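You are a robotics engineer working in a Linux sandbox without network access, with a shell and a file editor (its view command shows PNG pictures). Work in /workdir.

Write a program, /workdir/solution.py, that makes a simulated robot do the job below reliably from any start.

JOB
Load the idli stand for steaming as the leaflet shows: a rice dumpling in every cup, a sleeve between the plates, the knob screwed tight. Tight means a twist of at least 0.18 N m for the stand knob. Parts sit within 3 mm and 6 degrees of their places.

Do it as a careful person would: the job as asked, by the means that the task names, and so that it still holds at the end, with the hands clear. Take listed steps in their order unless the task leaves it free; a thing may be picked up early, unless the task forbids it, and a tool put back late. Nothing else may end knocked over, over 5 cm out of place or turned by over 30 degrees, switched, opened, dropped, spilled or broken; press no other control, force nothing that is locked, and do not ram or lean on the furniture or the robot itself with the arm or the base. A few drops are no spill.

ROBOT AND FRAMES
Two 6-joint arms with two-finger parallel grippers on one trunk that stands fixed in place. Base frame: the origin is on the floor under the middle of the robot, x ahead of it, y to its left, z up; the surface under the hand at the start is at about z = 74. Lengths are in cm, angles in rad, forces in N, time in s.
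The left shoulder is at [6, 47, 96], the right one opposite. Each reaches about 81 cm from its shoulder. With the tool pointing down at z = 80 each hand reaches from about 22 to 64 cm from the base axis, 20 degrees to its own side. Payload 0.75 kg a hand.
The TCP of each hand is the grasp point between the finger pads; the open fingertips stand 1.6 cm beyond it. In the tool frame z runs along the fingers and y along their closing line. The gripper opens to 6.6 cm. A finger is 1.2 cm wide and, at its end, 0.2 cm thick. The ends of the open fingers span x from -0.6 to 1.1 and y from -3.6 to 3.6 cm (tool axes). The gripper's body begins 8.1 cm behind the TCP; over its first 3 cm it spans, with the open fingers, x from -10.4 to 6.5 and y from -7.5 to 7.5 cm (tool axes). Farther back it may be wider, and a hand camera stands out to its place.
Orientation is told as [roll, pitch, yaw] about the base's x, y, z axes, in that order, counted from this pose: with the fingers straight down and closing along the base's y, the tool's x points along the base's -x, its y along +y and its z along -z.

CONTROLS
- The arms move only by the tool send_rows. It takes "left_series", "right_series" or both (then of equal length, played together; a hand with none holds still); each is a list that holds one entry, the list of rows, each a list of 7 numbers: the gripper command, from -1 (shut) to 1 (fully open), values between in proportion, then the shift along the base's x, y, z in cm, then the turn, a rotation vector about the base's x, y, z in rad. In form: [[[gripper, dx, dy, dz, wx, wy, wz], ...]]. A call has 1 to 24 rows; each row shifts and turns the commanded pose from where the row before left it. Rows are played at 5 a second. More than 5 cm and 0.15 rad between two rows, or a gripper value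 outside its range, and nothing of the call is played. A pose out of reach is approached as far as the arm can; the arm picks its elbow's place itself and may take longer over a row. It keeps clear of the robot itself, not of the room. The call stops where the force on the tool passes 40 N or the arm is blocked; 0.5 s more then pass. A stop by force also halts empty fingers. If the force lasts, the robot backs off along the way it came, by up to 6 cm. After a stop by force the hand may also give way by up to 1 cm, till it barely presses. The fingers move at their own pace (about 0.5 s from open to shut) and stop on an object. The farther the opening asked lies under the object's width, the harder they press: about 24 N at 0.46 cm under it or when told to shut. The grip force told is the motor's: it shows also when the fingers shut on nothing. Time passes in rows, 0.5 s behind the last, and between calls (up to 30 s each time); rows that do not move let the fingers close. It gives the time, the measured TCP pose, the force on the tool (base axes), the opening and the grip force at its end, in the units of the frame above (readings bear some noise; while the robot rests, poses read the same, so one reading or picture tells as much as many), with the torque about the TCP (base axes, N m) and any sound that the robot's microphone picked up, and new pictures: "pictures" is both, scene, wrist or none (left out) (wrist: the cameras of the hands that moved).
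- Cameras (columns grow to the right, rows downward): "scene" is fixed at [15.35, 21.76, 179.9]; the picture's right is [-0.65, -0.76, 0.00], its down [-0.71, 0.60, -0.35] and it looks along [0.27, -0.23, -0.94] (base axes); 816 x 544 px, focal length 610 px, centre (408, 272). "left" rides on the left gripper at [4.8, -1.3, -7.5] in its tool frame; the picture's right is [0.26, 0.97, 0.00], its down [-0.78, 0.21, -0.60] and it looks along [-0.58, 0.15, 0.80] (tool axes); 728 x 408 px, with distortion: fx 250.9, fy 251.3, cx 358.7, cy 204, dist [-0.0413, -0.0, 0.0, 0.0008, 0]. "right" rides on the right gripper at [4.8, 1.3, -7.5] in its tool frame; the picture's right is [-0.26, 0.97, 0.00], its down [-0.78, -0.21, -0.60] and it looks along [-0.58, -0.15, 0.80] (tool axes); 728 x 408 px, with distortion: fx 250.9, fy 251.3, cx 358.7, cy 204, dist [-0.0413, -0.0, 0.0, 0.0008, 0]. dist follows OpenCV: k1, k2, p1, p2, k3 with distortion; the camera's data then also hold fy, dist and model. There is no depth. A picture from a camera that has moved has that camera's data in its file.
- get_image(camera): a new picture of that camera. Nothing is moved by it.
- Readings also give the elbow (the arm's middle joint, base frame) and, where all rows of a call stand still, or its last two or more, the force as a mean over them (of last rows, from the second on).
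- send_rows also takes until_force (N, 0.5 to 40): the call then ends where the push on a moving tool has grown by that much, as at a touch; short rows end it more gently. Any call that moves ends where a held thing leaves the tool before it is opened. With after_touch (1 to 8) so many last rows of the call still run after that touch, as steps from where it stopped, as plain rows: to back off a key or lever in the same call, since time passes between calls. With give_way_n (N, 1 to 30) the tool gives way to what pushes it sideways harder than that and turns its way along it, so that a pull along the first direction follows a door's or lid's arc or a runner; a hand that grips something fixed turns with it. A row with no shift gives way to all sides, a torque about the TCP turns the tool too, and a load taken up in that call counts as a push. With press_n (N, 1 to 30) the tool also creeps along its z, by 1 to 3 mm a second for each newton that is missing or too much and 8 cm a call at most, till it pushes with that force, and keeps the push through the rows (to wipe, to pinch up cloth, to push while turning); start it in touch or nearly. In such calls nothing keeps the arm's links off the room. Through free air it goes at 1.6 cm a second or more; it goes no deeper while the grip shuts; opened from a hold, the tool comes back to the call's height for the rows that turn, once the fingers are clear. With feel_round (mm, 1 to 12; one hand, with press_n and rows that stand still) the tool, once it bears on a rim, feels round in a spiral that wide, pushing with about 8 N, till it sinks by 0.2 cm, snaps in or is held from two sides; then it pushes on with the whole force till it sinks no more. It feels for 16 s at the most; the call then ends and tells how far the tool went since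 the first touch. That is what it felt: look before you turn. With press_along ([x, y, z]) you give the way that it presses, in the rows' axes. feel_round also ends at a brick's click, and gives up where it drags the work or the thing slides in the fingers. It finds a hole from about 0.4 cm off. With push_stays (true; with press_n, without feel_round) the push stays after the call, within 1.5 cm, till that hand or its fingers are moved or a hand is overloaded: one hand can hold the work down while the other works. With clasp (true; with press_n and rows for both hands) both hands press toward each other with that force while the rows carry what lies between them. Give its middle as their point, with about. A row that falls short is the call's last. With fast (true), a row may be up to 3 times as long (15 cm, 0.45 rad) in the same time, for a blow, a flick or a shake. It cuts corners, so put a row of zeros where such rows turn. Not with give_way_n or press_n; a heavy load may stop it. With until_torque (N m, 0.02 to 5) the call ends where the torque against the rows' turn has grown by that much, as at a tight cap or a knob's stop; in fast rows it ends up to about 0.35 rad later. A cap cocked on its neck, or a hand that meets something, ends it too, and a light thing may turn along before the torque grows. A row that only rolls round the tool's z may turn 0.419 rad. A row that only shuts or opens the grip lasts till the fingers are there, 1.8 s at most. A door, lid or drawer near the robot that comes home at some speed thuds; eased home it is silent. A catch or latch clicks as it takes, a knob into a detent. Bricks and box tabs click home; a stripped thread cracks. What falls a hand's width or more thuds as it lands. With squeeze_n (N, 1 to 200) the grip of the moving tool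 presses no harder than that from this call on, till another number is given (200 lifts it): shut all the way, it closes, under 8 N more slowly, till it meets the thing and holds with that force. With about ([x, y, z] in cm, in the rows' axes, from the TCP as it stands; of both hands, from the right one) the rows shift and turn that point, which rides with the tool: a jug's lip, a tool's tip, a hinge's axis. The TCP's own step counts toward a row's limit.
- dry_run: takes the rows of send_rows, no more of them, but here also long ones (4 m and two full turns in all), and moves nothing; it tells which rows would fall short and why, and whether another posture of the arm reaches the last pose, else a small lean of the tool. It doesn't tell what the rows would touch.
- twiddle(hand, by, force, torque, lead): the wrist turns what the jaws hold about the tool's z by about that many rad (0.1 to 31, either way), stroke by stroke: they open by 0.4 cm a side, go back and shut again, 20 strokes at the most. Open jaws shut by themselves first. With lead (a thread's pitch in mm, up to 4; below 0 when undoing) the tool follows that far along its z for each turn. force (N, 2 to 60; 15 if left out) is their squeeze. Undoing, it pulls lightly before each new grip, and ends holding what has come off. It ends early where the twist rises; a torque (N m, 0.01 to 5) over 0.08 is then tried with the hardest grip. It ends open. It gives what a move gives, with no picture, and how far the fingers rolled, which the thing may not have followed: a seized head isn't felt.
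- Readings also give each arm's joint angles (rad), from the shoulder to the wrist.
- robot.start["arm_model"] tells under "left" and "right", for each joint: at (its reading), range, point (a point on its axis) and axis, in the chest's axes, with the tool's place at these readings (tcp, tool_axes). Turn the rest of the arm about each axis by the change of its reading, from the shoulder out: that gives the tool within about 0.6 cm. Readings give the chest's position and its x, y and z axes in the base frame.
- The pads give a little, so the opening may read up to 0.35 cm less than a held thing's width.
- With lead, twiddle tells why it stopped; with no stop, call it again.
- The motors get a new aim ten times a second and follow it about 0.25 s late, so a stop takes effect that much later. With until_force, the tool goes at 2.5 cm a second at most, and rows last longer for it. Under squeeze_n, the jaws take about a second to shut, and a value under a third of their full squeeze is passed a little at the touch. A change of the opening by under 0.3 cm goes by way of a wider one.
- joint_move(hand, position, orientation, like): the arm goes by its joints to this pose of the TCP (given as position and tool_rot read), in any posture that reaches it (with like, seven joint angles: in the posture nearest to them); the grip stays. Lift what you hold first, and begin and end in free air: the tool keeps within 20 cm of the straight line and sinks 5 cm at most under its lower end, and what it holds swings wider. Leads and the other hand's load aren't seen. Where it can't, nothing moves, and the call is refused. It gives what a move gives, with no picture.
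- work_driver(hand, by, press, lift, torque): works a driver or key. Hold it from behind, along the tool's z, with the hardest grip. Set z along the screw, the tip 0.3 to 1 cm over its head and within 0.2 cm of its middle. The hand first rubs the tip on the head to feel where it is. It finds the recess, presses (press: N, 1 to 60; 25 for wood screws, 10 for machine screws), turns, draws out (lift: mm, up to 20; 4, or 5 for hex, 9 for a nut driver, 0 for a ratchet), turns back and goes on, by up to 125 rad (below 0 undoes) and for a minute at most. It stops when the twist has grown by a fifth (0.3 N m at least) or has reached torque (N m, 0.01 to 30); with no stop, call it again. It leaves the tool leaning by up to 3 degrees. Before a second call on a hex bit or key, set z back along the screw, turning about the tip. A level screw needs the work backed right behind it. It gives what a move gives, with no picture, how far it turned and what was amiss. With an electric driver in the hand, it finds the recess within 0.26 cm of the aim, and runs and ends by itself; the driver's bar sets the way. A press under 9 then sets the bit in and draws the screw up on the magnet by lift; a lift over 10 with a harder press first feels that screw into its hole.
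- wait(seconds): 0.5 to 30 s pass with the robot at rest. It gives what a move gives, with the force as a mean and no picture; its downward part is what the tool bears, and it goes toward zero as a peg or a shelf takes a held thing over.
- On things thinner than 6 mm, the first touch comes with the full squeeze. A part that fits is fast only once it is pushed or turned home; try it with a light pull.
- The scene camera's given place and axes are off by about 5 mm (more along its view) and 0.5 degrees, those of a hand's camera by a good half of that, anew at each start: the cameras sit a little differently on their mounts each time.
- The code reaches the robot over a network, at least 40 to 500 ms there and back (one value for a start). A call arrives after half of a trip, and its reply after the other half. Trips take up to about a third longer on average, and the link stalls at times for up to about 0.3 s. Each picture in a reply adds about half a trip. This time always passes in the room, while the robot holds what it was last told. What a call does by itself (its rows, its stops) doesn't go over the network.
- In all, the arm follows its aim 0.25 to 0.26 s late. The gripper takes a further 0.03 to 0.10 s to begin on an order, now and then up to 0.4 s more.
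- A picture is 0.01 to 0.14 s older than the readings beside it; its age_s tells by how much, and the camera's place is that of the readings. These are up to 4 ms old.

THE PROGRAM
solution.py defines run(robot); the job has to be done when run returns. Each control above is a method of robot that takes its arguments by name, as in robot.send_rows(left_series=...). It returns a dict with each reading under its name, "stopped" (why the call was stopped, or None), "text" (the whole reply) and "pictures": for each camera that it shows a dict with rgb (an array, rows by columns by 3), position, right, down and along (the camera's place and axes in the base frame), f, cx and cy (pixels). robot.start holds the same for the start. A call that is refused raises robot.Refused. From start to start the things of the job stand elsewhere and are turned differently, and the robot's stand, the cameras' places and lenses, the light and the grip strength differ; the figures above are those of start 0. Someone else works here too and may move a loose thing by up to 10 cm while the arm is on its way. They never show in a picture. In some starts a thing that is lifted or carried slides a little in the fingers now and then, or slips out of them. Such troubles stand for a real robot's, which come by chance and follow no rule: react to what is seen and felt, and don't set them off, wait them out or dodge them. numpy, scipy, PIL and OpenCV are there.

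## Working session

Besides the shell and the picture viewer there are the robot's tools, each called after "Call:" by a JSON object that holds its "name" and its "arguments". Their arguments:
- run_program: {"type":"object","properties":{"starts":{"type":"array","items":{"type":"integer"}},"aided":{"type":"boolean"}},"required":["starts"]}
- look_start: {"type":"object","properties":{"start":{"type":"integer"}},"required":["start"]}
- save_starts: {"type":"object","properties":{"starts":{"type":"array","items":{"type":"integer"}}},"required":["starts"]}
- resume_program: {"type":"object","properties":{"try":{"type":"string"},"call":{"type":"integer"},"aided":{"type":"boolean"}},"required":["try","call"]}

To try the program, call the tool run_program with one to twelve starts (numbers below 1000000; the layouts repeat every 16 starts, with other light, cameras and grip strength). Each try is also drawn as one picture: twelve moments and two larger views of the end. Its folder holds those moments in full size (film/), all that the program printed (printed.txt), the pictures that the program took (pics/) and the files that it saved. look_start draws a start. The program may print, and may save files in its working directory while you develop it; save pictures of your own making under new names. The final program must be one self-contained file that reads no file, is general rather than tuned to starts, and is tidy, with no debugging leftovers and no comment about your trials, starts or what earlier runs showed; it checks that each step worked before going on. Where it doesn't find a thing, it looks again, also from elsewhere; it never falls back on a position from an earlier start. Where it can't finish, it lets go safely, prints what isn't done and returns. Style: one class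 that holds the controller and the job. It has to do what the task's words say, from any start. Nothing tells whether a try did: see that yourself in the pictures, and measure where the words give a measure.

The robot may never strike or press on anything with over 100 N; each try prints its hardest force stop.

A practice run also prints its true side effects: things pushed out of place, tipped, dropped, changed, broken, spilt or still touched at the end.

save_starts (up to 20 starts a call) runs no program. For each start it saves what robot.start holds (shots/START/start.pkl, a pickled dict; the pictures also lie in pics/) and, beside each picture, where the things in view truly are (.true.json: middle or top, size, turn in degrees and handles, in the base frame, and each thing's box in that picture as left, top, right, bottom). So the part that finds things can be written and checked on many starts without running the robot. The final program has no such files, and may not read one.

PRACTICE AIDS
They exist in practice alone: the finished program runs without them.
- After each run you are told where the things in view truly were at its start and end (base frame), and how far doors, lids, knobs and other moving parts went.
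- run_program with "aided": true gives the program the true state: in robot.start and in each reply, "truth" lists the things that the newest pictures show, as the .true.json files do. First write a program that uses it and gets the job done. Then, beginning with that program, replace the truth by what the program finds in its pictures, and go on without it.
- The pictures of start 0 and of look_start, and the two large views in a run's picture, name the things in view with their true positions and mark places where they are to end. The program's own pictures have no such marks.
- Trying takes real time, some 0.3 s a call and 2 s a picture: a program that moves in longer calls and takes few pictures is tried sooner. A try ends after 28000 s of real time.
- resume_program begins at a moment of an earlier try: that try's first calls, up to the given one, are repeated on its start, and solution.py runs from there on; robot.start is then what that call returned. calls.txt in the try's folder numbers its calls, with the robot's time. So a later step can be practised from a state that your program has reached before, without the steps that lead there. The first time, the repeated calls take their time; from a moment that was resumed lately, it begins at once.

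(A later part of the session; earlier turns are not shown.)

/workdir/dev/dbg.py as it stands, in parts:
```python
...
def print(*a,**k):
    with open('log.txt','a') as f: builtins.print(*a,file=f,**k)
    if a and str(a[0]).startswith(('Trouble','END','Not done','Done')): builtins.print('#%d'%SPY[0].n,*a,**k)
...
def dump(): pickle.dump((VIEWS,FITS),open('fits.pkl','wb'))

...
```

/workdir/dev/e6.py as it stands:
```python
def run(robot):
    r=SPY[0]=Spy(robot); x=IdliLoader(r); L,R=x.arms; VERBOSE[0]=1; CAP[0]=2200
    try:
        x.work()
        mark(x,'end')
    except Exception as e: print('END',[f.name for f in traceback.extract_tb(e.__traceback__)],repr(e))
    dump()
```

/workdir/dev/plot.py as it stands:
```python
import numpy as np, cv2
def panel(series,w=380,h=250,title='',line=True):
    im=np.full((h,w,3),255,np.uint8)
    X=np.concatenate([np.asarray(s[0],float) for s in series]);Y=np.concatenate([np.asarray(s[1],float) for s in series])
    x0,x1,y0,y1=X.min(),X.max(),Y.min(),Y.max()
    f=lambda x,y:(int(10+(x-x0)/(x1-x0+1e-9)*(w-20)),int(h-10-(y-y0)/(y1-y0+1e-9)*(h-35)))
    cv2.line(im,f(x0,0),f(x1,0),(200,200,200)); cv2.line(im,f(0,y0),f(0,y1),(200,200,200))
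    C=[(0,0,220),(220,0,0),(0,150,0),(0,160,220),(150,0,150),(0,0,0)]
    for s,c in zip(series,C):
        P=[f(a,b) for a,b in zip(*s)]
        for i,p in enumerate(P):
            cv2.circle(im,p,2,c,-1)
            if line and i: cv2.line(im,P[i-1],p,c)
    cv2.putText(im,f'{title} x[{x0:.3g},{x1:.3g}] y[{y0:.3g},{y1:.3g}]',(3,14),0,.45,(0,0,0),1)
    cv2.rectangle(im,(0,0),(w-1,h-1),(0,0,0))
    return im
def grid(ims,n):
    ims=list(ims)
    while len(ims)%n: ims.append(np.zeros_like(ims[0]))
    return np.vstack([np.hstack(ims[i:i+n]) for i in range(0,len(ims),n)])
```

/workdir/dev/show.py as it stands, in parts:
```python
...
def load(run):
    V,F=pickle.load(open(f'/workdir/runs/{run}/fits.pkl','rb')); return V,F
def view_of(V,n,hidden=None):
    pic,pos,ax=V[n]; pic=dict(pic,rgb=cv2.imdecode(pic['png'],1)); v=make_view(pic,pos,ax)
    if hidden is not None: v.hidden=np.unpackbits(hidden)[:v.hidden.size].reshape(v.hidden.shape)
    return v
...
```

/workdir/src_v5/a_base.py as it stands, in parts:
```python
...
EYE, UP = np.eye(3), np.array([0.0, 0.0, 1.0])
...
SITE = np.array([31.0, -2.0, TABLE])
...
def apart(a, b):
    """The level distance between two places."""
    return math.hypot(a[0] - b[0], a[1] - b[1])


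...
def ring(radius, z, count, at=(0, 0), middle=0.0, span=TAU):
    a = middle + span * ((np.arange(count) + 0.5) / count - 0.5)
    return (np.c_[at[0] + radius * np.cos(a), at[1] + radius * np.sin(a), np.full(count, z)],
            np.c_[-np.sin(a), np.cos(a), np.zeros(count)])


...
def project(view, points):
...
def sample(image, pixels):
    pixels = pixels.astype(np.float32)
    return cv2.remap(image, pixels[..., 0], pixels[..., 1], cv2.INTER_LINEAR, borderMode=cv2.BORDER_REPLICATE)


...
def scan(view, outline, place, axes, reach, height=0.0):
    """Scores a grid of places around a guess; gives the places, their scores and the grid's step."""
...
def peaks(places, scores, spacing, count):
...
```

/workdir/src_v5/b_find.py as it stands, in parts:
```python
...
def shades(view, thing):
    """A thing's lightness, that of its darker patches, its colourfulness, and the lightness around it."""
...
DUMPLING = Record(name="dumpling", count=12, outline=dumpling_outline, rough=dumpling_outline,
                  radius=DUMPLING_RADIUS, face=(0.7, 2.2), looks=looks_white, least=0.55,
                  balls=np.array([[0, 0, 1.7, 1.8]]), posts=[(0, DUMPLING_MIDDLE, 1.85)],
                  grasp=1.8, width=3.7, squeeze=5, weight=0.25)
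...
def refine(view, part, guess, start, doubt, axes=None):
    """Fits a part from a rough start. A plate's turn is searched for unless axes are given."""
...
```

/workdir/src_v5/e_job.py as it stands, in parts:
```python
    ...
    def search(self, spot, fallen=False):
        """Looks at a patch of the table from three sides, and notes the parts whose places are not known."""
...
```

```bash
cd /workdir; cat dev/u2.py | head -40; cat > dev/cup.py <<'E'
import sys,re; sys.path.insert(0,'/workdir/dev')
from show import *
from multiprocessing import Pool
def one(run):
    V,F=load(run[5:]); Ts=[]; n=0; out=[]
    for l in open(run+'/log.txt'):
        m=re.search(r'#(\d+)',l)
        if m: n=max(n,int(m[1]))
        if l.startswith('T ['): Ts.append((n,eval(l[2:])))
    for n,name,guess,f,hid,extra in F:
        if name!='dumpling' or apart(guess,SITE)>8 or extra[0][:2] not in((.6,.15),(.6,.4)): continue
        T=next((t for m,t in Ts if m>=n),None)
        if not T: continue
        v=view_of(V,n,hid)
        full=any(t[0]=='dumpl' and apart(t[1:3],guess)<2 and abs(t[3]-1.65-guess[2])<1 for t in T)
        places,scores,step=scan(v,DUMPLING.rough,guess,EYE,*extra[0][:2])
        fs=[refine(v,DUMPLING,guess,s,[.6,.6,extra[0][1],.01,.01,.01]) for s in peaks(places,scores,3*step,3)]
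        g=max(fs,key=lambda f:f.quality) if fs else None
        if g is None: continue
        s=shades(v,g); face=sample(v.lab,project(v,g.place+2.2*UP+ring(.7,0,24)[0])[None])[0]
        out.append((run[5:],n,guess,full,f is not None,g.quality,g.seen,g.place-guess,s.light,s.around,s.colour,np.median(face,0)))
    return out
if __name__=='__main__':
    R=sum(Pool(2).map(one,sorted(glob.glob('runs/026_*'))),[]); pickle.dump(R,open('dev/cup.pkl','wb'))
E
time python3 dev/cup.py; python3 - <<'E'
import pickle,numpy as np
np.set_printoptions(precision=2,suppress=True,linewidth=200)
R=pickle.load(open('/workdir/dev/cup.pkl','rb'))
for full in (1,0):
    for ok in (1,0):
        r=[x for x in R if x[3]==full and x[4]==ok]
        print(full,ok,len(r),'q',np.percentile([x[5] for x in r],[0,5,25,50,75,95,100]) if r else '')
print('full, missed'); 
for x in R:
    if x[3] and not x[4] and x[5]>.55: print(x[0],x[1],x[2],'q %.2f seen %.2f'%x[5:7],x[7],'L %.0f ar %.0f c %.2f'%x[8:11],x[11])
print('empty, high q')
for x in R:
    if not x[3] and x[5]>.52: print(x[0],x[1],x[2],x[4],'q %.2f seen %.2f'%x[5:7],x[7],'L %.0f ar %.0f c %.2f'%x[8:11],x[11])
E
```

```text
import sys,os,pickle,json,time,glob
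sys.path.insert(0,'/workdir/dev')
exec(compile(''.join(open(_f).read() for _f in sorted(glob.glob('/workdir/src/[a-y]_*.py'))),'src','exec'))
from plot import panel,grid
np.set_printoptions(precision=2,suppress=True,linewidth=200)
def rgb_of(view): return (cv2.cvtColor(view.lab/np.float32([1,1.6,1.6]),cv2.COLOR_Lab2BGR)*255).clip(0,255).astype(np.uint8)
def draw(view,outline,c,A,im=None,col=(0,0,255),k=1):
    if im is None: im=cv2.resize(rgb_of(view),None,fx=k,fy=k,interpolation=cv2.INTER_CUBIC)
    px=trace(view,outline,np.array(c,float),A)[1]; ok=visible(view,px)
    for u,o in zip(px,ok):
        if np.abs(u).max()<2000: cv2.circle(im,tuple(int(round(v)) for v in (u+.5)*k-.5),1 if k>1 else 0,col if o else (255,128,0),-1)
    return im
def crop(im,view,c,r,k=1):
    u=((project(view,np.array(c,float))+.5)*k).astype(int); r=int(r*k)
    return cv2.copyMakeBorder(im,2000,2000,2000,2000,0)[2000+u[1]-r:2000+u[1]+r,2000+u[0]-r:2000+u[0]+r]
1 1 702 q [0.55 0.64 0.76 0.84 0.89 0.97 0.99]
1 0 59 q [0.34 0.38 0.45 0.57 0.9  0.98 0.99]
0 1 165 q [0.55 0.6  0.71 0.78 0.87 0.96 0.99]
0 0 287 q [0.26 0.31 0.37 0.41 0.46 0.58 0.75]
full, missed
026_start34 751 [35.6   0.68 85.73] q 0.98 seen 0.30 [ 0.07 -0.44 -0.  ] L 28 ar 46 c 0.14 [27.97  2.63  5.66]
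026_start34 778 [35.56  0.06 85.87] q 0.90 seen 0.28 [-0.04  0.12  0.  ] L 27 ar 48 c 0.15 [27.2  2.8  5.6]
026_start34 809 [35.55  0.01 85.87] q 0.99 seen 0.33 [-0.02  0.13  0.01] L 27 ar 46 c 0.14 [27.36  2.89  5.43]
026_start34 839 [35.53  0.04 85.88] q 0.98 seen 0.30 [-0.02  0.13  0.  ] L 26 ar 43 c 0.13 [25.53  2.65  4.71]
026_start34 858 [35.55  0.06 85.87] q 0.89 seen 0.28 [0.   0.14 0.  ] L 25 ar 44 c 0.13 [25.25  2.73  4.85]
026_start34 877 [35.56  0.06 85.87] q 0.82 seen 0.25 [0.01 0.13 0.  ] L 28 ar 48 c 0.14 [27.52  2.42  5.75]
026_start34 896 [35.56  0.05 85.88] q 0.98 seen 0.33 [-0.01  0.13  0.  ] L 25 ar 46 c 0.14 [25.18  2.61  5.19]
026_start34 920 [35.52  0.05 85.9 ] q 0.82 seen 0.25 [-0.01  0.13  0.  ] L 28 ar 46 c 0.13 [28.39  2.73  5.26]
026_start34 990 [35.53  0.04 85.87] q 0.98 seen 0.30 [-0.02  0.13  0.  ] L 28 ar 49 c 0.13 [28.2   2.8   5.26]
026_start34 1129 [35.57  0.04 85.89] q 0.98 seen 0.30 [-0.02  0.12  0.  ] L 28 ar 49 c 0.14 [27.95  2.81  5.44]
026_start36 124 [29.55  2.16 75.65] q 0.70 seen 1.00 [0.05 0.09 0.04] L 89 ar 100 c 0.12 [88.94  2.05 12.59]
026_start36 634 [34.71 -1.1  85.76] q 0.77 seen 0.30 [-0.16 -0.6  -0.02] L 21 ar 40 c 0.10 [21.34  2.37  3.07]
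026_start36 661 [34.74 -1.12 85.78] q 0.98 seen 0.33 [ 0.2  -0.05  0.01] L 22 ar 41 c 0.10 [22.06  2.54  2.65]
026_start36 700 [34.71 -1.15 85.76] q 0.82 seen 0.25 [ 0.2  -0.04  0.02] L 21 ar 40 c 0.11 [21.35  2.65  2.93]
026_start36 732 [34.7  -1.13 85.77] q 0.98 seen 0.30 [ 0.21 -0.05  0.01] L 22 ar 41 c 0.10 [22.23  2.63  2.63]
026_start36 772 [34.72 -1.1  85.76] q 0.90 seen 0.28 [ 0.23 -0.05  0.02] L 23 ar 43 c 0.10 [23.12  2.79  2.85]
026_start36 802 [34.75 -1.13 85.78] q 0.90 seen 0.28 [ 0.19 -0.04  0.01] L 21 ar 40 c 0.10 [21.28  2.43  2.95]
026_start36 832 [34.68 -1.11 85.79] q 0.90 seen 0.28 [ 0.22 -0.05  0.01] L 22 ar 41 c 0.10 [22.09  2.67  2.82]
026_start36 863 [34.73 -1.13 85.77] q 0.90 seen 0.28 [ 0.22 -0.05  0.02] L 23 ar 43 c 0.10 [23.48  2.87  2.9 ]
026_start36 893 [34.71 -1.11 85.77] q 0.82 seen 0.25 [ 0.2  -0.06  0.01] L 22 ar 41 c 0.10 [22.18  2.44  2.89]
026_start36 924 [34.72 -1.12 85.78] q 0.99 seen 0.30 [ 0.21 -0.05  0.01] L 23 ar 42 c 0.09 [23.03  2.66  2.54]
026_start36 954 [34.73 -1.11 85.77] q 0.98 seen 0.30 [ 0.21 -0.05  0.01] L 23 ar 42 c 0.10 [22.57  2.87  2.62]
026_start36 978 [34.71 -1.12 85.79] q 0.98 seen 0.30 [ 0.2  -0.05  0.01] L 22 ar 41 c 0.10 [21.6   2.6   2.86]
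026_start39 699 [35.26 -0.86 86.05] q 0.57 seen 0.30 [-0.23 -0.54 -0.03] L 18 ar 38 c 0.09 [18.21  1.91  2.48]
026_start44 788 [35.1  -0.33 85.87] q 0.63 seen 0.30 [-0.16 -0.57 -0.02] L 18 ar 41 c 0.13 [17.61  3.19  2.96]
026_start45 107 [29.42  2.6  75.88] q 0.69 seen 1.00 [-0.   -0.2   0.14] L 87 ar 99 c 0.11 [87.2  -3.32 11.06]
026_start46 109 [29.53  2.28 75.99] q 0.74 seen 1.00 [0.05 0.06 0.06] L 84 ar 100 c 0.13 [84.23  2.04 13.08]
026_start47 870 [34.9  -0.49 85.77] q 0.88 seen 0.33 [0.07 0.15 0.01] L 17 ar 31 c 0.16 [16.68  3.11  4.  ]
026_start47 882 [34.87 -0.48 85.75] q 0.70 seen 1.00 [-0.59  0.68  0.04] L 15 ar 46 c 0.15 [15.09  3.02  3.48]
026_start47 905 [34.87 -0.5  85.75] q 0.69 seen 1.00 [-0.66  0.75  0.03] L 15 ar 46 c 0.15 [15.25  3.1   3.33]
empty, high q
026_start32 107 [35.45 -0.84 75.92] True q 0.98 seen 1.00 [0.03 0.21 0.01] L 94 ar 45 c 0.12 [93.5   0.18 13.12]
026_start32 125 [29.77  2.38 75.8 ] False q 0.68 seen 1.00 [-0.05 -0.31  0.06] L 74 ar 89 c 0.16 [74.43  2.06 14.45]
026_start32 127 [29.92  2.47 75.71] True q 0.72 seen 1.00 [-0.16 -0.42  0.04] L 76 ar 44 c 0.16 [76.2   2.05 14.91]
026_start32 127 [35.43 -0.72 75.71] True q 0.74 seen 1.00 [0.11 0.19 0.07] L 72 ar 35 c 0.13 [72.19  2.79 10.92]
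026_start32 157 [29.71  2.34 75.84] True q 0.81 seen 1.00 [-0.06 -0.35  0.03] L 76 ar 46 c 0.17 [76.16  2.34 15.35]
026_start32 157 [35.27 -0.75 75.84] True q 0.69 seen 1.00 [0.12 0.19 0.07] L 74 ar 38 c 0.15 [73.75  1.94 12.99]
026_start32 160 [29.68  2.01 76.05] False q 0.68 seen 1.00 [ 0.04  0.06 -0.13] L 77 ar 95 c 0.16 [76.85  2.22 14.94]
026_start32 169 [29.94  2.47 75.73] True q 0.76 seen 1.00 [-0.17 -0.43  0.04] L 72 ar 42 c 0.17 [71.77  2.31 14.36]
026_start32 169 [35.46 -0.7  75.73] True q 0.62 seen 1.00 [0.1  0.18 0.06] L 70 ar 34 c 0.13 [70.08  1.85 11.06]
026_start32 172 [29.81  2.07 76.05] False q 0.71 seen 1.00 [-0.09 -0.02 -0.17] L 72 ar 91 c 0.16 [72.29  2.03 13.82]
026_start32 181 [29.72  2.34 75.83] True q 0.83 seen 1.00 [-0.06 -0.33  0.02] L 79 ar 48 c 0.17 [79.03  2.35 15.84]
026_start32 181 [35.28 -0.76 75.83] True q 0.71 seen 1.00 [0.1  0.19 0.07] L 79 ar 40 c 0.14 [79.02  2.83 13.1 ]
026_start32 184 [29.68  2.02 76.05] False q 0.75 seen 1.00 [ 0.05  0.04 -0.18] L 80 ar 94 c 0.17 [79.82  2.23 15.76]
026_start32 193 [29.71  2.33 75.84] True q 0.80 seen 1.00 [-0.03 -0.33  0.01] L 74 ar 45 c 0.17 [74.15  2.37 15.39]
026_start32 193 [35.27 -0.75 75.84] True q 0.72 seen 1.00 [0.13 0.2  0.07] L 73 ar 35 c 0.15 [73.22  2.41 12.87]
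026_start32 196 [29.68  2.   76.05] False q 0.66 seen 1.00 [ 0.01  0.04 -0.17] L 74 ar 92 c 0.16 [73.67  1.84 13.82]
026_start32 205 [29.7   2.34 75.81] True q 0.77 seen 1.00 [-0.02 -0.34  0.01] L 75 ar 43 c 0.16 [74.6   1.85 14.31]
026_start32 205 [35.26 -0.75 75.81] True q 0.69 seen 1.00 [0.14 0.2  0.07] L 66 ar 35 c 0.15 [66.28  2.33 12.49]
026_start32 208 [29.68  2.01 76.05] False q 0.74 seen 1.00 [ 0.03  0.05 -0.16] L 71 ar 84 c 0.16 [70.51  2.14 13.91]
026_start32 217 [35.29 -0.75 75.83] True q 0.68 seen 1.00 [0.13 0.18 0.08] L 64 ar 39 c 0.18 [64.32  2.69 14.04]
026_start32 217 [29.73  2.34 75.83] True q 0.77 seen 1.00 [-0.02 -0.34  0.02] L 81 ar 47 c 0.16 [81.45  2.03 15.05]
026_start32 221 [35.52 -0.54 76.05] True q 0.91 seen 1.00 [-0.03 -0.06 -0.14] L 94 ar 42 c 0.14 [93.65  0.79 15.46]
026_start32 234 [35.27 -0.74 75.82] True q 0.65 seen 1.00 [-0.05  0.06  0.05] L 72 ar 35 c 0.16 [71.67  2.32 13.52]
026_start32 234 [29.71  2.34 75.82] True q 0.80 seen 1.00 [-0.03 -0.34  0.02] L 79 ar 45 c 0.15 [79.48  1.67 14.47]
026_start32 237 [29.7   2.02 76.05] False q 0.72 seen 1.00 [-0.    0.04 -0.15] L 75 ar 86 c 0.16 [74.58  2.32 14.44]
026_start32 246 [29.9   2.47 75.77] True q 0.77 seen 1.00 [-0.18 -0.44  0.04] L 77 ar 45 c 0.16 [77.31  1.91 15.  ]
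026_start32 246 [35.42 -0.7  75.77] True q 0.66 seen 1.00 [-0.09  0.06  0.04] L 72 ar 36 c 0.14 [71.95  2.17 12.51]
026_start32 249 [29.75  2.05 76.05] False q 0.71 seen 1.00 [-0.04 -0.02 -0.17] L 68 ar 86 c 0.16 [68.48  2.01 13.51]
026_start32 258 [35.28 -0.73 75.83] True q 0.66 seen 1.00 [-0.04  0.07  0.06] L 70 ar 35 c 0.15 [70.03  2.71 12.63]
026_start32 258 [29.71  2.35 75.83] True q 0.82 seen 1.00 [-0.02 -0.33  0.02] L 76 ar 45 c 0.16 [76.08  2.25 14.89]
026_start32 294 [29.95  2.57 75.73] True q 0.78 seen 1.00 [-0.16 -0.43  0.04] L 76 ar 44 c 0.16 [76.23  2.2  14.62]
026_start32 294 [35.49 -0.56 75.73] False q 0.52 seen 1.00 [-0.04  0.05  0.01] L 72 ar 39 c 0.14 [71.96  1.77 12.33]
026_start32 296 [35.42 -0.8  75.89] True q 0.63 seen 1.00 [-0.07  0.13 -0.02] L 92 ar 44 c 0.10 [92.32 -0.   10.98]
026_start33 111 [35.53 -0.42 76.02] True q 0.99 seen 1.00 [ 0.05 -0.02 -0.05] L 100 ar 54 c 0.00 [99.89  0.    0.02]
026_start33 164 [35.53 -0.34 75.89] True q 0.71 seen 1.00 [ 0.13 -0.06  0.07] L 99 ar 49 c 0.05 [98.89  0.33  6.16]
026_start33 164 [26.88 -2.83 75.89] True q 0.89 seen 1.00 [0.03 0.03 0.12] L 100 ar 55 c 0.00 [99.92 -0.14  0.18]
026_start33 200 [35.5  -0.39 75.87] True q 0.71 seen 1.00 [ 0.19 -0.04  0.02] L 88 ar 51 c 0.12 [88.49  5.66 10.94]
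026_start33 200 [26.86 -2.88 75.87] True q 0.93 seen 0.65 [0.11 0.04 0.04] L 100 ar 60 c 0.01 [99.8   0.02  1.42]
026_start33 255 [29.   -5.54 80.87] False q 0.55 seen 1.00 [-0.32 -0.62 -0.04] L 76 ar 93 c 0.10 [75.74  6.94  6.16]
026_start34 146 [26.62 -3.55 75.89] True q 0.86 seen 1.00 [-0.06  0.11  0.08] L 95 ar 51 c 0.11 [95.49 -2.38 12.56]
026_start34 163 [32.17 -6.51 75.86] True q 0.89 seen 1.00 [0.02 0.11 0.09] L 99 ar 69 c 0.05 [98.75 -3.21  4.45]
026_start34 163 [26.6  -3.43 75.86] True q 0.92 seen 1.00 [-0.11  0.06  0.07] L 99 ar 52 c 0.06 [99.11 -2.43  6.56]
026_start34 181 [32.2  -6.52 75.9 ] True q 0.87 seen 1.00 [0.01 0.11 0.1 ] L 100 ar 72 c 0.01 [99.86 -0.38  1.49]
026_start34 181 [26.63 -3.44 75.9 ] True q 0.87 seen 1.00 [-0.11  0.06  0.07] L 100 ar 55 c 0.01 [99.81 -0.22  1.1 ]
026_start34 200 [26.59 -3.19 75.86] True q 0.84 seen 1.00 [-0.1   0.04  0.07] L 100 ar 53 c 0.00 [99.82 -0.14  0.31]
026_start34 200 [32.04 -6.48 75.86] True q 0.87 seen 1.00 [0.04 0.11 0.09] L 100 ar 73 c 0.00 [99.84 -0.02  0.13]
026_start34 236 [26.84 -2.98 75.7 ] True q 0.91 seen 0.95 [-0.18 -0.01  0.1 ] L 97 ar 47 c 0.02 [96.92 -2.19  0.12]
026_start34 236 [32.31 -6.23 75.7 ] True q 0.81 seen 1.00 [-0.01 -0.    0.08] L 96 ar 67 c 0.05 [95.61 -2.35  4.61]
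026_start34 756 [30.84  3.7  86.05] True q 0.67 seen 1.00 [-0.42 -0.03 -0.14] L 100 ar 47 c 0.08 [99.59 -0.98  8.62]
026_start34 780 [30.5   3.6  85.93] False q 0.56 seen 0.38 [-0.61 -0.33 -0.02] L 34 ar 44 c 0.12 [33.88  2.33  5.37]
026_start34 811 [30.49  3.57 85.93] False q 0.58 seen 0.40 [-0.61 -0.33 -0.02] L 38 ar 50 c 0.11 [37.75  2.1   5.43]
026_start34 841 [30.5   3.57 85.94] False q 0.57 seen 0.38 [-0.61 -0.35 -0.02] L 36 ar 43 c 0.12 [35.96  2.39  5.73]
026_start34 860 [30.5   3.61 85.93] False q 0.56 seen 0.38 [-0.62 -0.34 -0.01] L 31 ar 46 c 0.14 [31.38  2.59  5.89]
026_start34 879 [30.49  3.59 85.93] False q 0.56 seen 0.38 [-0.63 -0.3  -0.01] L 39 ar 50 c 0.10 [39.32  2.65  5.13]
026_start34 922 [30.5   3.6  85.94] False q 0.62 seen 0.40 [-0.62 -0.32 -0.01] L 33 ar 49 c 0.13 [32.98  2.24  5.91]
026_start34 992 [30.52  3.59 85.91] False q 0.61 seen 0.40 [-0.61 -0.33 -0.02] L 27 ar 45 c 0.15 [27.25  1.99  6.26]
026_start35 111 [29.66  1.84 75.94] True q 0.67 seen 1.00 [-0.01 -0.19  0.03] L 96 ar 100 c 0.08 [96.14  3.51  8.56]
026_start35 123 [29.64  1.85 75.99] True q 0.88 seen 1.00 [-0.01 -0.22  0.03] L 89 ar 57 c 0.08 [88.99  3.41  7.49]
026_start35 159 [26.61 -3.6  76.  ] True q 0.88 seen 1.00 [0.05 0.04 0.04] L 89 ar 45 c 0.10 [88.52  3.9   9.19]
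026_start35 176 [29.62  1.87 75.97] True q 0.88 seen 1.00 [ 0.01 -0.22  0.02] L 93 ar 59 c 0.08 [93.43  3.44  7.96]
026_start35 176 [26.51 -3.68 75.97] True q 0.87 seen 1.00 [0.1  0.21 0.07] L 97 ar 49 c 0.03 [96.99  1.51  3.53]
026_start35 179 [26.65 -3.45 76.05] True q 0.89 seen 1.00 [ 0.03 -0.09 -0.05] L 89 ar 45 c 0.10 [88.58  4.21  9.4 ]
026_start35 190 [29.65  1.84 75.97] True q 0.88 seen 1.00 [ 0.02 -0.21  0.02] L 94 ar 62 c 0.09 [94.43  3.52  8.77]
026_start35 190 [26.54 -3.72 75.97] True q 0.89 seen 1.00 [-0.06  0.06  0.06] L 100 ar 56 c 0.01 [99.73  0.13  0.99]
026_start35 225 [29.65  1.96 75.99] True q 0.90 seen 1.00 [ 0.01 -0.23  0.02] L 93 ar 61 c 0.09 [92.7   3.93  8.4 ]
026_start35 225 [26.55 -3.59 75.99] True q 0.94 seen 0.70 [-0.01  0.07  0.01] L 100 ar 56 c 0.00 [99.81  0.04  0.32]
026_start35 638 [34.65 -1.43 86.05] True q 0.73 seen 1.00 [-0.33 -0.06 -0.09] L 86 ar 53 c 0.09 [85.95  4.46  8.07]
026_start35 991 [34.35 -1.59 85.97] False q 0.52 seen 0.30 [-0.02 -0.68 -0.01] L 26 ar 46 c 0.10 [26.45  4.09  0.82]
026_start36 108 [35.26 -1.05 75.77] True q 0.99 seen 1.00 [0.   0.05 0.01] L 100 ar 57 c 0.00 [99.9   0.02 -0.01]
026_start36 126 [35.09 -0.91 75.76] True q 0.73 seen 1.00 [0.12 0.05 0.04] L 90 ar 45 c 0.06 [89.89  1.55  6.32]
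026_start36 141 [26.52 -3.55 75.78] True q 0.83 seen 1.00 [ 0.05 -0.07  0.04] L 96 ar 51 c 0.11 [95.65  1.04 12.64]
026_start36 156 [35.1  -0.92 75.76] True q 0.71 seen 1.00 [0.1  0.04 0.06] L 85 ar 45 c 0.10 [85.27  2.19  9.86]
026_start36 156 [26.45 -3.41 75.76] True q 0.87 seen 1.00 [ 0.02 -0.1   0.06] L 97 ar 48 c 0.09 [96.61  1.96 10.16]
026_start36 190 [35.14 -0.86 75.78] True q 0.69 seen 1.00 [0.12 0.05 0.02] L 82 ar 46 c 0.10 [82.01  2.07  9.4 ]
026_start36 190 [26.49 -3.34 75.78] True q 0.97 seen 0.75 [ 0.06 -0.09  0.01] L 97 ar 48 c 0.09 [97.2   1.29  9.58]
026_start36 639 [29.59  1.79 86.05] True q 0.63 seen 1.00 [-0.07 -0.06 -0.28] L 83 ar 48 c 0.13 [82.79  2.09 12.18]
026_start36 663 [29.44  2.   85.84] False q 0.55 seen 0.40 [-0.6  -0.35 -0.02] L 29 ar 35 c 0.09 [29.27  2.25  3.17]
026_start36 702 [29.45  2.02 85.84] False q 0.55 seen 0.40 [-0.6  -0.35 -0.01] L 37 ar 40 c 0.07 [36.51  2.48  2.87]
026_start36 734 [29.43  2.02 85.84] False q 0.58 seen 0.38 [-0.61 -0.33 -0.01] L 26 ar 32 c 0.09 [26.    2.1   3.28]
026_start36 804 [29.46  1.99 85.84] False q 0.59 seen 0.38 [-0.62 -0.32 -0.01] L 30 ar 37 c 0.09 [30.06  2.26  3.38]
026_start36 865 [29.46  1.99 85.83] False q 0.53 seen 0.40 [-0.62 -0.33 -0.01] L 31 ar 38 c 0.09 [30.65  2.4   3.26]
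026_start36 895 [29.42  2.01 85.82] False q 0.55 seen 0.40 [-0.59 -0.36 -0.02] L 24 ar 36 c 0.11 [23.54  2.35  3.48]
026_start36 926 [29.44  1.99 85.85] False q 0.57 seen 0.38 [-0.64 -0.29 -0.01] L 32 ar 36 c 0.09 [31.65  2.51  3.43]
026_start37 105 [34.99 -1.55 76.02] True q 0.99 seen 1.00 [-0.03 -0.08  0.05] L 100 ar 52 c 0.00 [99.9 -0.  -0. ]
026_start37 125 [34.88 -1.53 75.97] True q 0.71 seen 1.00 [ 0.05 -0.13  0.03] L 93 ar 43 c 0.00 [93.36  0.17  0.02]
026_start37 156 [35.02 -1.39 75.83] True q 0.69 seen 1.00 [ 0.05 -0.21  0.05] L 89 ar 41 c 0.02 [88.77 -0.39  1.95]
026_start37 156 [26.38 -3.89 75.83] True q 0.89 seen 1.00 [-0.01  0.21  0.12] L 99 ar 43 c 0.02 [98.53 -2.14  0.15]
026_start37 160 [35.12 -1.59 76.05] True q 0.81 seen 1.00 [-0.16 -0.01 -0.03] L 68 ar 44 c 0.18 [67.52 -1.89 14.91]
026_start37 175 [34.87 -1.51 75.96] True q 0.78 seen 1.00 [ 0.19 -0.09  0.04] L 89 ar 40 c 0.01 [88.73 -1.01  0.61]
026_start37 175 [26.22 -3.98 75.96] True q 0.90 seen 1.00 [0.08 0.28 0.08] L 100 ar 47 c 0.00 [99.74 -0.27  0.05]
026_start37 187 [34.87 -1.49 75.97] True q 0.78 seen 1.00 [ 0.14 -0.09  0.07] L 82 ar 36 c 0.02 [82.47 -1.67  1.12]
026_start37 187 [26.22 -3.97 75.97] True q 0.89 seen 1.00 [0.09 0.29 0.07] L 95 ar 42 c 0.02 [95.42 -2.46  0.15]
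026_start37 199 [34.89 -1.53 75.95] True q 0.73 seen 1.00 [ 0.16 -0.08  0.06] L 93 ar 41 c 0.01 [93.42 -0.24  1.38]
026_start37 199 [26.24 -4.   75.95] True q 0.88 seen 1.00 [0.07 0.28 0.09] L 100 ar 46 c 0.00 [99.85 -0.36  0.25]
026_start37 215 [34.88 -1.58 75.98] True q 0.64 seen 1.00 [ 0.16 -0.08  0.04] L 87 ar 33 c 0.01 [87.02 -0.35  0.99]
026_start37 215 [26.2  -3.95 75.98] True q 0.89 seen 1.00 [0.09 0.28 0.06] L 95 ar 42 c 0.02 [94.75 -2.58  0.01]
026_start37 227 [35.02 -1.47 75.9 ] True q 0.75 seen 1.00 [ 0.1  -0.15  0.06] L 94 ar 38 c 0.01 [94.24 -0.35  1.08]
026_start37 227 [26.34 -3.84 75.9 ] True q 0.88 seen 1.00 [-0.01  0.19  0.11] L 100 ar 48 c 0.00 [99.83 -0.28  0.06]
026_start37 231 [35.2  -1.61 76.05] True q 0.83 seen 1.00 [-0.18  0.03 -0.07] L 63 ar 48 c 0.22 [63.24 -1.7  17.32]
026_start37 246 [34.87 -1.57 75.95] True q 0.68 seen 1.00 [ 0.1  -0.1   0.03] L 92 ar 38 c 0.02 [92.15 -1.41  1.  ]
026_start37 246 [26.19 -3.95 75.95] True q 0.89 seen 1.00 [0.09 0.28 0.08] L 96 ar 43 c 0.02 [95.76 -2.62  0.16]
026_start37 258 [34.87 -1.57 75.98] True q 0.75 seen 1.00 [ 0.09 -0.09  0.05] L 86 ar 38 c 0.01 [85.74 -0.7   0.94]
026_start37 258 [26.19 -3.95 75.98] True q 0.88 seen 1.00 [0.08 0.28 0.08] L 100 ar 47 c 0.00 [99.83 -0.39  0.05]
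026_start37 270 [35.05 -1.45 75.83] True q 0.73 seen 1.00 [ 0.08 -0.17  0.06] L 93 ar 43 c 0.02 [93.33 -0.47  1.67]
026_start37 270 [26.37 -3.84 75.83] True q 0.88 seen 1.00 [-0.02  0.2   0.13] L 100 ar 47 c 0.00 [99.75 -0.39  0.1 ]
026_start37 309 [34.85 -1.44 75.97] True q 0.74 seen 1.00 [ 0.11 -0.09  0.03] L 83 ar 50 c 0.01 [82.76 -0.79  1.23]
026_start37 309 [26.17 -3.83 75.97] True q 0.98 seen 0.65 [0.13 0.29 0.03] L 100 ar 50 c 0.01 [99.81 -0.69  0.13]
026_start37 341 [34.41 -4.85 81.01] False q 0.58 seen 1.00 [-0.23 -0.22 -0.02] L 61 ar 69 c 0.04 [61.24  0.71 -3.24]
026_start38 191 [26.47 -3.12 76.03] True q 0.82 seen 1.00 [-0.11  0.04  0.05] L 87 ar 42 c 0.13 [87.45  3.32 13.06]
026_start38 207 [32.18 -6.13 75.94] True q 0.78 seen 1.00 [-0.12 -0.07  0.06] L 93 ar 58 c 0.09 [92.91  3.14  9.11]
026_start38 207 [26.58 -3.09 75.94] True q 0.84 seen 1.00 [-0.2   0.06  0.09] L 92 ar 42 c 0.12 [92.46  3.45 12.29]
026_start38 225 [32.06 -6.23 76.  ] True q 0.78 seen 1.00 [-0.04  0.02  0.04] L 91 ar 57 c 0.11 [91.26  3.41 10.75]
026_start38 225 [26.48 -3.17 76.  ] True q 0.84 seen 1.00 [-0.13  0.13  0.1 ] L 93 ar 42 c 0.11 [93.33  2.99 12.14]
026_start38 255 [32.1  -6.23 75.96] True q 0.80 seen 1.00 [-0.1   0.    0.08] L 100 ar 65 c 0.05 [99.58  0.11  5.69]
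026_start38 255 [26.52 -3.17 75.96] True q 0.89 seen 0.68 [-0.05  0.13  0.01] L 100 ar 53 c 0.05 [99.65 -0.    5.48]
026_start38 329 [32.9   2.05 81.02] True q 0.67 seen 1.00 [ 0.01 -0.    0.02] L 91 ar 39 c 0.06 [91.35  2.27  6.38]
026_start38 329 [28.55 -5.82 81.02] False q 0.53 seen 1.00 [-0.34 -0.62 -0.03] L 49 ar 66 c 0.06 [49.25  3.79  0.8 ]
026_start39 104 [29.89  1.91 75.82] False q 0.67 seen 1.00 [-0.01 -0.19  0.11] L 74 ar 86 c 0.13 [73.71  1.89 11.44]
026_start39 106 [29.84  2.13 76.01] True q 0.70 seen 1.00 [ 0.01 -0.33  0.06] L 84 ar 52 c 0.14 [83.9   1.88 14.16]
026_start39 125 [35.31 -1.08 75.97] True q 0.97 seen 1.00 [0.09 0.   0.05] L 86 ar 40 c 0.11 [86.26 -1.12 10.93]
026_start39 170 [30.    2.22 75.95] True q 0.68 seen 1.00 [-0.07 -0.39  0.02] L 76 ar 47 c 0.12 [76.13  1.87 11.19]
026_start39 170 [35.5  -0.98 75.95] True q 0.73 seen 1.00 [0.09 0.03 0.05] L 71 ar 37 c 0.12 [71.24  1.89 10.57]
026_start39 197 [29.88  2.14 76.  ] True q 0.75 seen 1.00 [-0.   -0.32  0.04] L 77 ar 48 c 0.14 [77.39  1.82 12.75]
026_start39 211 [29.87  2.16 76.01] True q 0.68 seen 1.00 [ 0.03 -0.33  0.03] L 77 ar 47 c 0.14 [77.25  1.37 12.64]
026_start39 223 [30.02  2.21 75.94] True q 0.73 seen 1.00 [-0.07 -0.39  0.04] L 77 ar 46 c 0.12 [77.18  1.5  10.77]
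026_start39 235 [29.84  2.16 76.  ] True q 0.75 seen 1.00 [ 0.02 -0.33  0.03] L 80 ar 48 c 0.13 [80.21  1.81 12.1 ]
026_start39 238 [29.9   1.85 76.05] True q 0.57 seen 1.00 [-0.1  -0.06 -0.  ] L 73 ar 48 c 0.15 [72.79  2.21 13.07]
026_start39 253 [29.96  2.19 75.92] True q 0.81 seen 1.00 [ 0.04 -0.12  0.07] L 81 ar 50 c 0.13 [80.79  1.9  12.82]
026_start39 289 [29.92  2.25 75.96] True q 0.88 seen 1.00 [ 0.06 -0.09  0.07] L 76 ar 45 c 0.13 [76.47  1.99 11.78]
026_start44 116 [29.75  2.29 75.65] False q 0.67 seen 1.00 [-0.03 -0.08  0.1 ] L 75 ar 91 c 0.15 [74.89  3.8  12.92]
026_start44 118 [29.59  2.44 75.86] True q 0.77 seen 1.00 [ 0.14 -0.2   0.03] L 78 ar 49 c 0.15 [77.85  3.85 13.76]
026_start44 166 [29.74  2.51 75.79] True q 0.85 seen 1.00 [ 0.01 -0.28  0.05] L 76 ar 48 c 0.15 [76.44  3.94 13.7 ]
026_start44 166 [26.64 -3.04 75.79] True q 0.84 seen 1.00 [-0.05 -0.15  0.12] L 90 ar 38 c 0.11 [89.92  1.7  11.16]
026_start44 178 [29.75  2.52 75.81] True q 0.75 seen 1.00 [ 0.05 -0.27  0.03] L 77 ar 46 c 0.15 [77.07  3.47 13.25]
026_start44 178 [26.66 -3.04 75.81] True q 0.83 seen 1.00 [-0.06 -0.14  0.11] L 86 ar 37 c 0.11 [86.13  2.23 11.4 ]
026_start44 190 [29.6   2.42 75.86] True q 0.75 seen 1.00 [ 0.12 -0.21  0.04] L 77 ar 46 c 0.15 [76.81  3.81 13.62]
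026_start44 190 [26.57 -3.17 75.86] True q 0.80 seen 1.00 [-0.01 -0.03  0.1 ] L 89 ar 36 c 0.10 [88.84  1.68 10.74]
026_start44 193 [29.76  2.23 76.05] False q 0.55 seen 1.00 [-0.01  0.02 -0.21] L 69 ar 51 c 0.16 [69.26  3.73 13.13]
026_start44 202 [29.61  2.43 75.83] True q 0.82 seen 1.00 [ 0.13 -0.22  0.03] L 73 ar 46 c 0.16 [73.01  3.81 13.65]
026_start44 202 [26.59 -3.17 75.83] True q 0.80 seen 1.00 [-0.   -0.03  0.09] L 87 ar 36 c 0.11 [87.19  2.27 10.91]
026_start44 205 [29.77  2.23 76.05] True q 0.59 seen 1.00 [ 0.02 -0.01 -0.21] L 68 ar 52 c 0.16 [67.69  3.72 12.86]
026_start44 218 [29.68  2.52 75.74] True q 0.81 seen 1.00 [-0.06 -0.08  0.06] L 76 ar 42 c 0.15 [76.39  3.62 13.45]
026_start44 218 [26.68 -3.09 75.74] True q 0.77 seen 1.00 [-0.07 -0.07  0.11] L 88 ar 39 c 0.10 [88.38  1.88 10.64]
026_start44 235 [29.6   2.44 75.87] True q 0.81 seen 1.00 [-0.05 -0.04  0.05] L 79 ar 44 c 0.15 [79.09  3.96 14.  ]
026_start44 235 [26.57 -3.16 75.87] True q 0.81 seen 1.00 [-0.01 -0.02  0.09] L 90 ar 38 c 0.10 [89.76  2.24 10.57]
026_start44 251 [29.68  2.5  75.74] True q 0.80 seen 1.00 [-0.08 -0.1   0.08] L 72 ar 41 c 0.16 [72.1   3.31 13.28]
026_start44 251 [26.7  -3.12 75.74] True q 0.76 seen 1.00 [-0.05 -0.07  0.1 ] L 84 ar 35 c 0.11 [84.07  1.71 10.41]
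026_start44 306 [29.6   2.44 75.82] True q 0.79 seen 1.00 [-0.04 -0.03  0.05] L 71 ar 39 c 0.15 [71.26  3.09 12.84]
026_start44 306 [26.58 -3.17 75.82] True q 0.78 seen 1.00 [-0.   -0.02  0.1 ] L 81 ar 36 c 0.11 [81.35  2.04 10.46]
026_start44 321 [29.59  2.46 75.85] True q 0.86 seen 1.00 [-0.06 -0.04  0.05] L 77 ar 43 c 0.15 [76.93  3.72 13.59]
026_start44 321 [26.59 -3.15 75.85] True q 0.78 seen 1.00 [-0.   -0.02  0.08] L 89 ar 39 c 0.11 [88.68  1.94 11.64]
026_start44 351 [29.62  2.6  75.86] True q 0.82 seen 1.00 [-0.06 -0.05  0.05] L 80 ar 48 c 0.16 [79.65  4.24 14.55]
026_start44 351 [26.63 -3.01 75.86] True q 0.89 seen 0.70 [ 0.04 -0.02  0.04] L 94 ar 48 c 0.11 [94.26  2.21 11.52]
026_start45 146 [26.38 -3.11 76.01] True q 0.83 seen 1.00 [-0.15  0.13  0.08] L 93 ar 51 c 0.07 [93.36 -3.49  7.21]
026_start45 163 [32.15 -5.97 75.87] True q 0.82 seen 1.00 [-0.1  -0.11  0.07] L 100 ar 69 c 0.00 [99.84  0.01  0.02]
026_start45 163 [26.56 -2.93 75.87] True q 0.87 seen 1.00 [-0.28  0.05  0.11] L 100 ar 50 c 0.00 [99.86 -0.21  0.16]
026_start45 198 [26.42 -2.96 75.97] True q 0.86 seen 1.00 [-0.17  0.11  0.07] L 94 ar 45 c 0.04 [94.05 -4.04  0.8 ]
026_start45 198 [31.99 -6.04 75.97] True q 0.83 seen 1.00 [-0.04  0.01  0.06] L 94 ar 62 c 0.03 [93.65 -3.69  0.52]
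026_start45 696 [35.43 -0.11 86.05] True q 0.72 seen 1.00 [-0.35  0.   -0.04] L 91 ar 49 c 0.09 [90.67 -3.51  9.25]
026_start45 718 [35.15 -0.36 86.  ] False q 0.59 seen 0.40 [ 0.03 -0.65 -0.02] L 29 ar 42 c 0.03 [29.05  0.27  1.16]
026_start45 740 [35.15 -0.35 86.  ] False q 0.52 seen 0.40 [-0.01 -0.64 -0.02] L 23 ar 40 c 0.04 [23.21  0.52  1.68]
026_start46 111 [26.5  -3.29 76.05] False q 0.52 seen 0.80 [-0.14 -0.71  0.  ] L 39 ar 56 c 0.07 [38.65  1.96  3.23]
026_start46 130 [35.23 -0.91 76.08] True q 0.98 seen 1.00 [-0.05  0.01  0.08] L 97 ar 43 c 0.09 [96.53  0.96 10.43]
026_start46 169 [35.16 -0.81 76.05] True q 0.61 seen 1.00 [-0.07 -0.03  0.05] L 68 ar 37 c 0.11 [68.12  1.47  9.28]
026_start46 169 [32.07 -6.38 76.05] True q 0.80 seen 1.00 [0.01 0.06 0.07] L 86 ar 57 c 0.11 [85.96  1.24 11.07]
026_start46 186 [35.3  -0.67 75.95] True q 0.61 seen 1.00 [-0.07 -0.12  0.05] L 65 ar 37 c 0.12 [65.36  1.46  9.44]
026_start46 186 [32.25 -6.26 75.95] True q 0.80 seen 1.00 [-0.02 -0.05  0.06] L 84 ar 55 c 0.11 [84.42  1.61 11.03]
026_start46 202 [35.17 -0.81 76.05] True q 0.60 seen 1.00 [-0.07 -0.03  0.04] L 68 ar 39 c 0.12 [67.97  1.74  9.54]
026_start46 202 [32.08 -6.37 76.05] True q 0.83 seen 1.00 [0.03 0.06 0.05] L 89 ar 59 c 0.12 [88.68  1.5  11.96]
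026_start46 218 [35.15 -0.84 76.06] True q 0.63 seen 1.00 [-0.07 -0.03  0.04] L 72 ar 38 c 0.11 [72.32  1.33  9.51]
026_start46 218 [32.05 -6.39 76.06] True q 0.81 seen 1.00 [-0.    0.06  0.06] L 90 ar 60 c 0.11 [90.21  1.76 11.77]
026_start46 253 [35.16 -0.81 76.05] True q 0.58 seen 1.00 [-0.04 -0.04  0.01] L 70 ar 48 c 0.11 [70.11  1.43  9.51]
026_start46 253 [32.06 -6.37 76.05] True q 0.79 seen 1.00 [0.02 0.04 0.05] L 90 ar 60 c 0.11 [89.62  1.54 11.42]
026_start47 106 [29.84  1.89 75.49] True q 0.64 seen 1.00 [ 0.12 -0.11  0.08] L 67 ar 72 c 0.18 [66.93  4.45 14.57]
026_start47 126 [35.28 -1.14 75.72] True q 0.97 seen 1.00 [0.09 0.22 0.03] L 85 ar 37 c 0.15 [85.2   3.56 15.21]
026_start47 161 [29.83  2.17 75.64] True q 0.77 seen 1.00 [ 0.19 -0.3   0.05] L 70 ar 43 c 0.18 [69.78  4.52 14.74]
026_start47 161 [35.38 -0.95 75.64] True q 0.72 seen 1.00 [0.13 0.19 0.06] L 62 ar 36 c 0.17 [61.55  4.35 12.11]
026_start47 182 [29.71  2.1  75.71] True q 0.71 seen 1.00 [ 0.27 -0.26 -0.  ] L 80 ar 44 c 0.18 [80.43  4.86 16.8 ]
026_start47 182 [35.27 -1.   75.71] True q 0.61 seen 1.00 [0.1  0.18 0.05] L 67 ar 38 c 0.16 [67.46  4.72 12.93]
026_start47 200 [35.3  -0.99 75.72] True q 0.62 seen 1.00 [0.11 0.15 0.03] L 69 ar 38 c 0.16 [69.48  3.92 13.19]
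026_start47 200 [29.73  2.1  75.72] True q 0.76 seen 1.00 [ 0.24 -0.28  0.03] L 74 ar 45 c 0.18 [74.17  4.45 15.48]
026_start47 212 [35.34 -0.96 75.73] True q 0.65 seen 1.00 [0.11 0.14 0.05] L 65 ar 35 c 0.16 [65.05  4.68 12.38]
026_start47 212 [29.78  2.13 75.73] True q 0.78 seen 1.00 [ 0.24 -0.27  0.03] L 70 ar 42 c 0.18 [69.97  4.3  15.25]
026_start47 216 [35.51 -0.8  76.05] True q 0.94 seen 1.00 [-0.18 -0.09 -0.42] L 90 ar 39 c 0.16 [90.25  3.9  16.88]
026_start47 229 [35.32 -1.   75.73] True q 0.60 seen 1.00 [ 0.1  -0.06  0.04] L 78 ar 38 c 0.15 [78.46  4.07 13.27]
026_start47 229 [29.75  2.09 75.73] True q 0.78 seen 1.00 [ 0.27 -0.26  0.  ] L 78 ar 46 c 0.18 [78.41  5.04 16.05]
026_start47 232 [30.03  1.83 76.05] True q 0.56 seen 1.00 [-0.07 -0.03 -0.36] L 70 ar 49 c 0.19 [70.23  4.87 15.8 ]
026_start47 247 [35.33 -0.97 75.69] True q 0.62 seen 1.00 [ 0.11 -0.07  0.03] L 72 ar 35 c 0.15 [71.9   4.08 12.86]
026_start47 247 [29.76  2.1  75.69] True q 0.71 seen 1.00 [ 0.14 -0.41  0.02] L 73 ar 44 c 0.18 [73.44  4.3  15.22]
026_start47 257 [29.91  1.7  76.05] False q 0.55 seen 1.00 [-0.12 -0.02 -0.32] L 75 ar 46 c 0.19 [75.44  5.19 16.21]
026_start47 266 [35.35 -0.93 75.7 ] False q 0.54 seen 1.00 [ 0.11 -0.08  0.04] L 73 ar 37 c 0.15 [72.77  4.19 13.04]
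026_start47 266 [29.78  2.14 75.7 ] True q 0.63 seen 1.00 [ 0.15 -0.42 -0.02] L 76 ar 44 c 0.18 [75.56  4.54 15.47]
026_start47 268 [35.3  -1.09 75.84] True q 0.57 seen 1.00 [ 0.02 -0.03 -0.02] L 90 ar 40 c 0.13 [89.5   3.24 13.6 ]
026_start47 272 [29.89  1.6  76.05] False q 0.54 seen 1.00 [-0.09  0.05 -0.38] L 67 ar 43 c 0.19 [66.6   4.38 15.22]
026_start47 281 [35.36 -0.94 75.69] True q 0.57 seen 1.00 [ 0.12 -0.07  0.03] L 75 ar 36 c 0.15 [74.8   4.25 13.13]
026_start47 281 [29.79  2.14 75.69] True q 0.68 seen 1.00 [ 0.14 -0.4  -0.  ] L 73 ar 45 c 0.18 [73.12  4.46 15.73]
026_start47 284 [29.92  1.74 76.05] True q 0.55 seen 1.00 [-0.13 -0.1  -0.37] L 65 ar 41 c 0.20 [65.37  4.82 15.51]
026_start47 297 [35.28 -0.89 75.7 ] True q 0.61 seen 1.00 [ 0.14 -0.05  0.04] L 67 ar 34 c 0.15 [67.43  3.68 12.23]
026_start47 297 [29.65  2.08 75.7 ] True q 0.70 seen 1.00 [ 0.01 -0.17  0.03] L 71 ar 43 c 0.18 [70.96  4.25 14.72]
026_start47 334 [35.34 -0.93 75.67] False q 0.54 seen 1.00 [ 0.13 -0.06  0.03] L 66 ar 39 c 0.15 [66.37  3.81 12.05]
026_start47 334 [29.72  2.05 75.67] True q 0.78 seen 1.00 [-0.04 -0.2   0.05] L 72 ar 45 c 0.17 [71.98  4.46 14.67]
026_start47 336 [35.26 -1.04 75.84] True q 0.60 seen 1.00 [ 0.05 -0.04 -0.03] L 94 ar 40 c 0.13 [94.23  3.2  14.48]
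real	0m31.054s
user	0m51.440s
sys	0m2.707s
```

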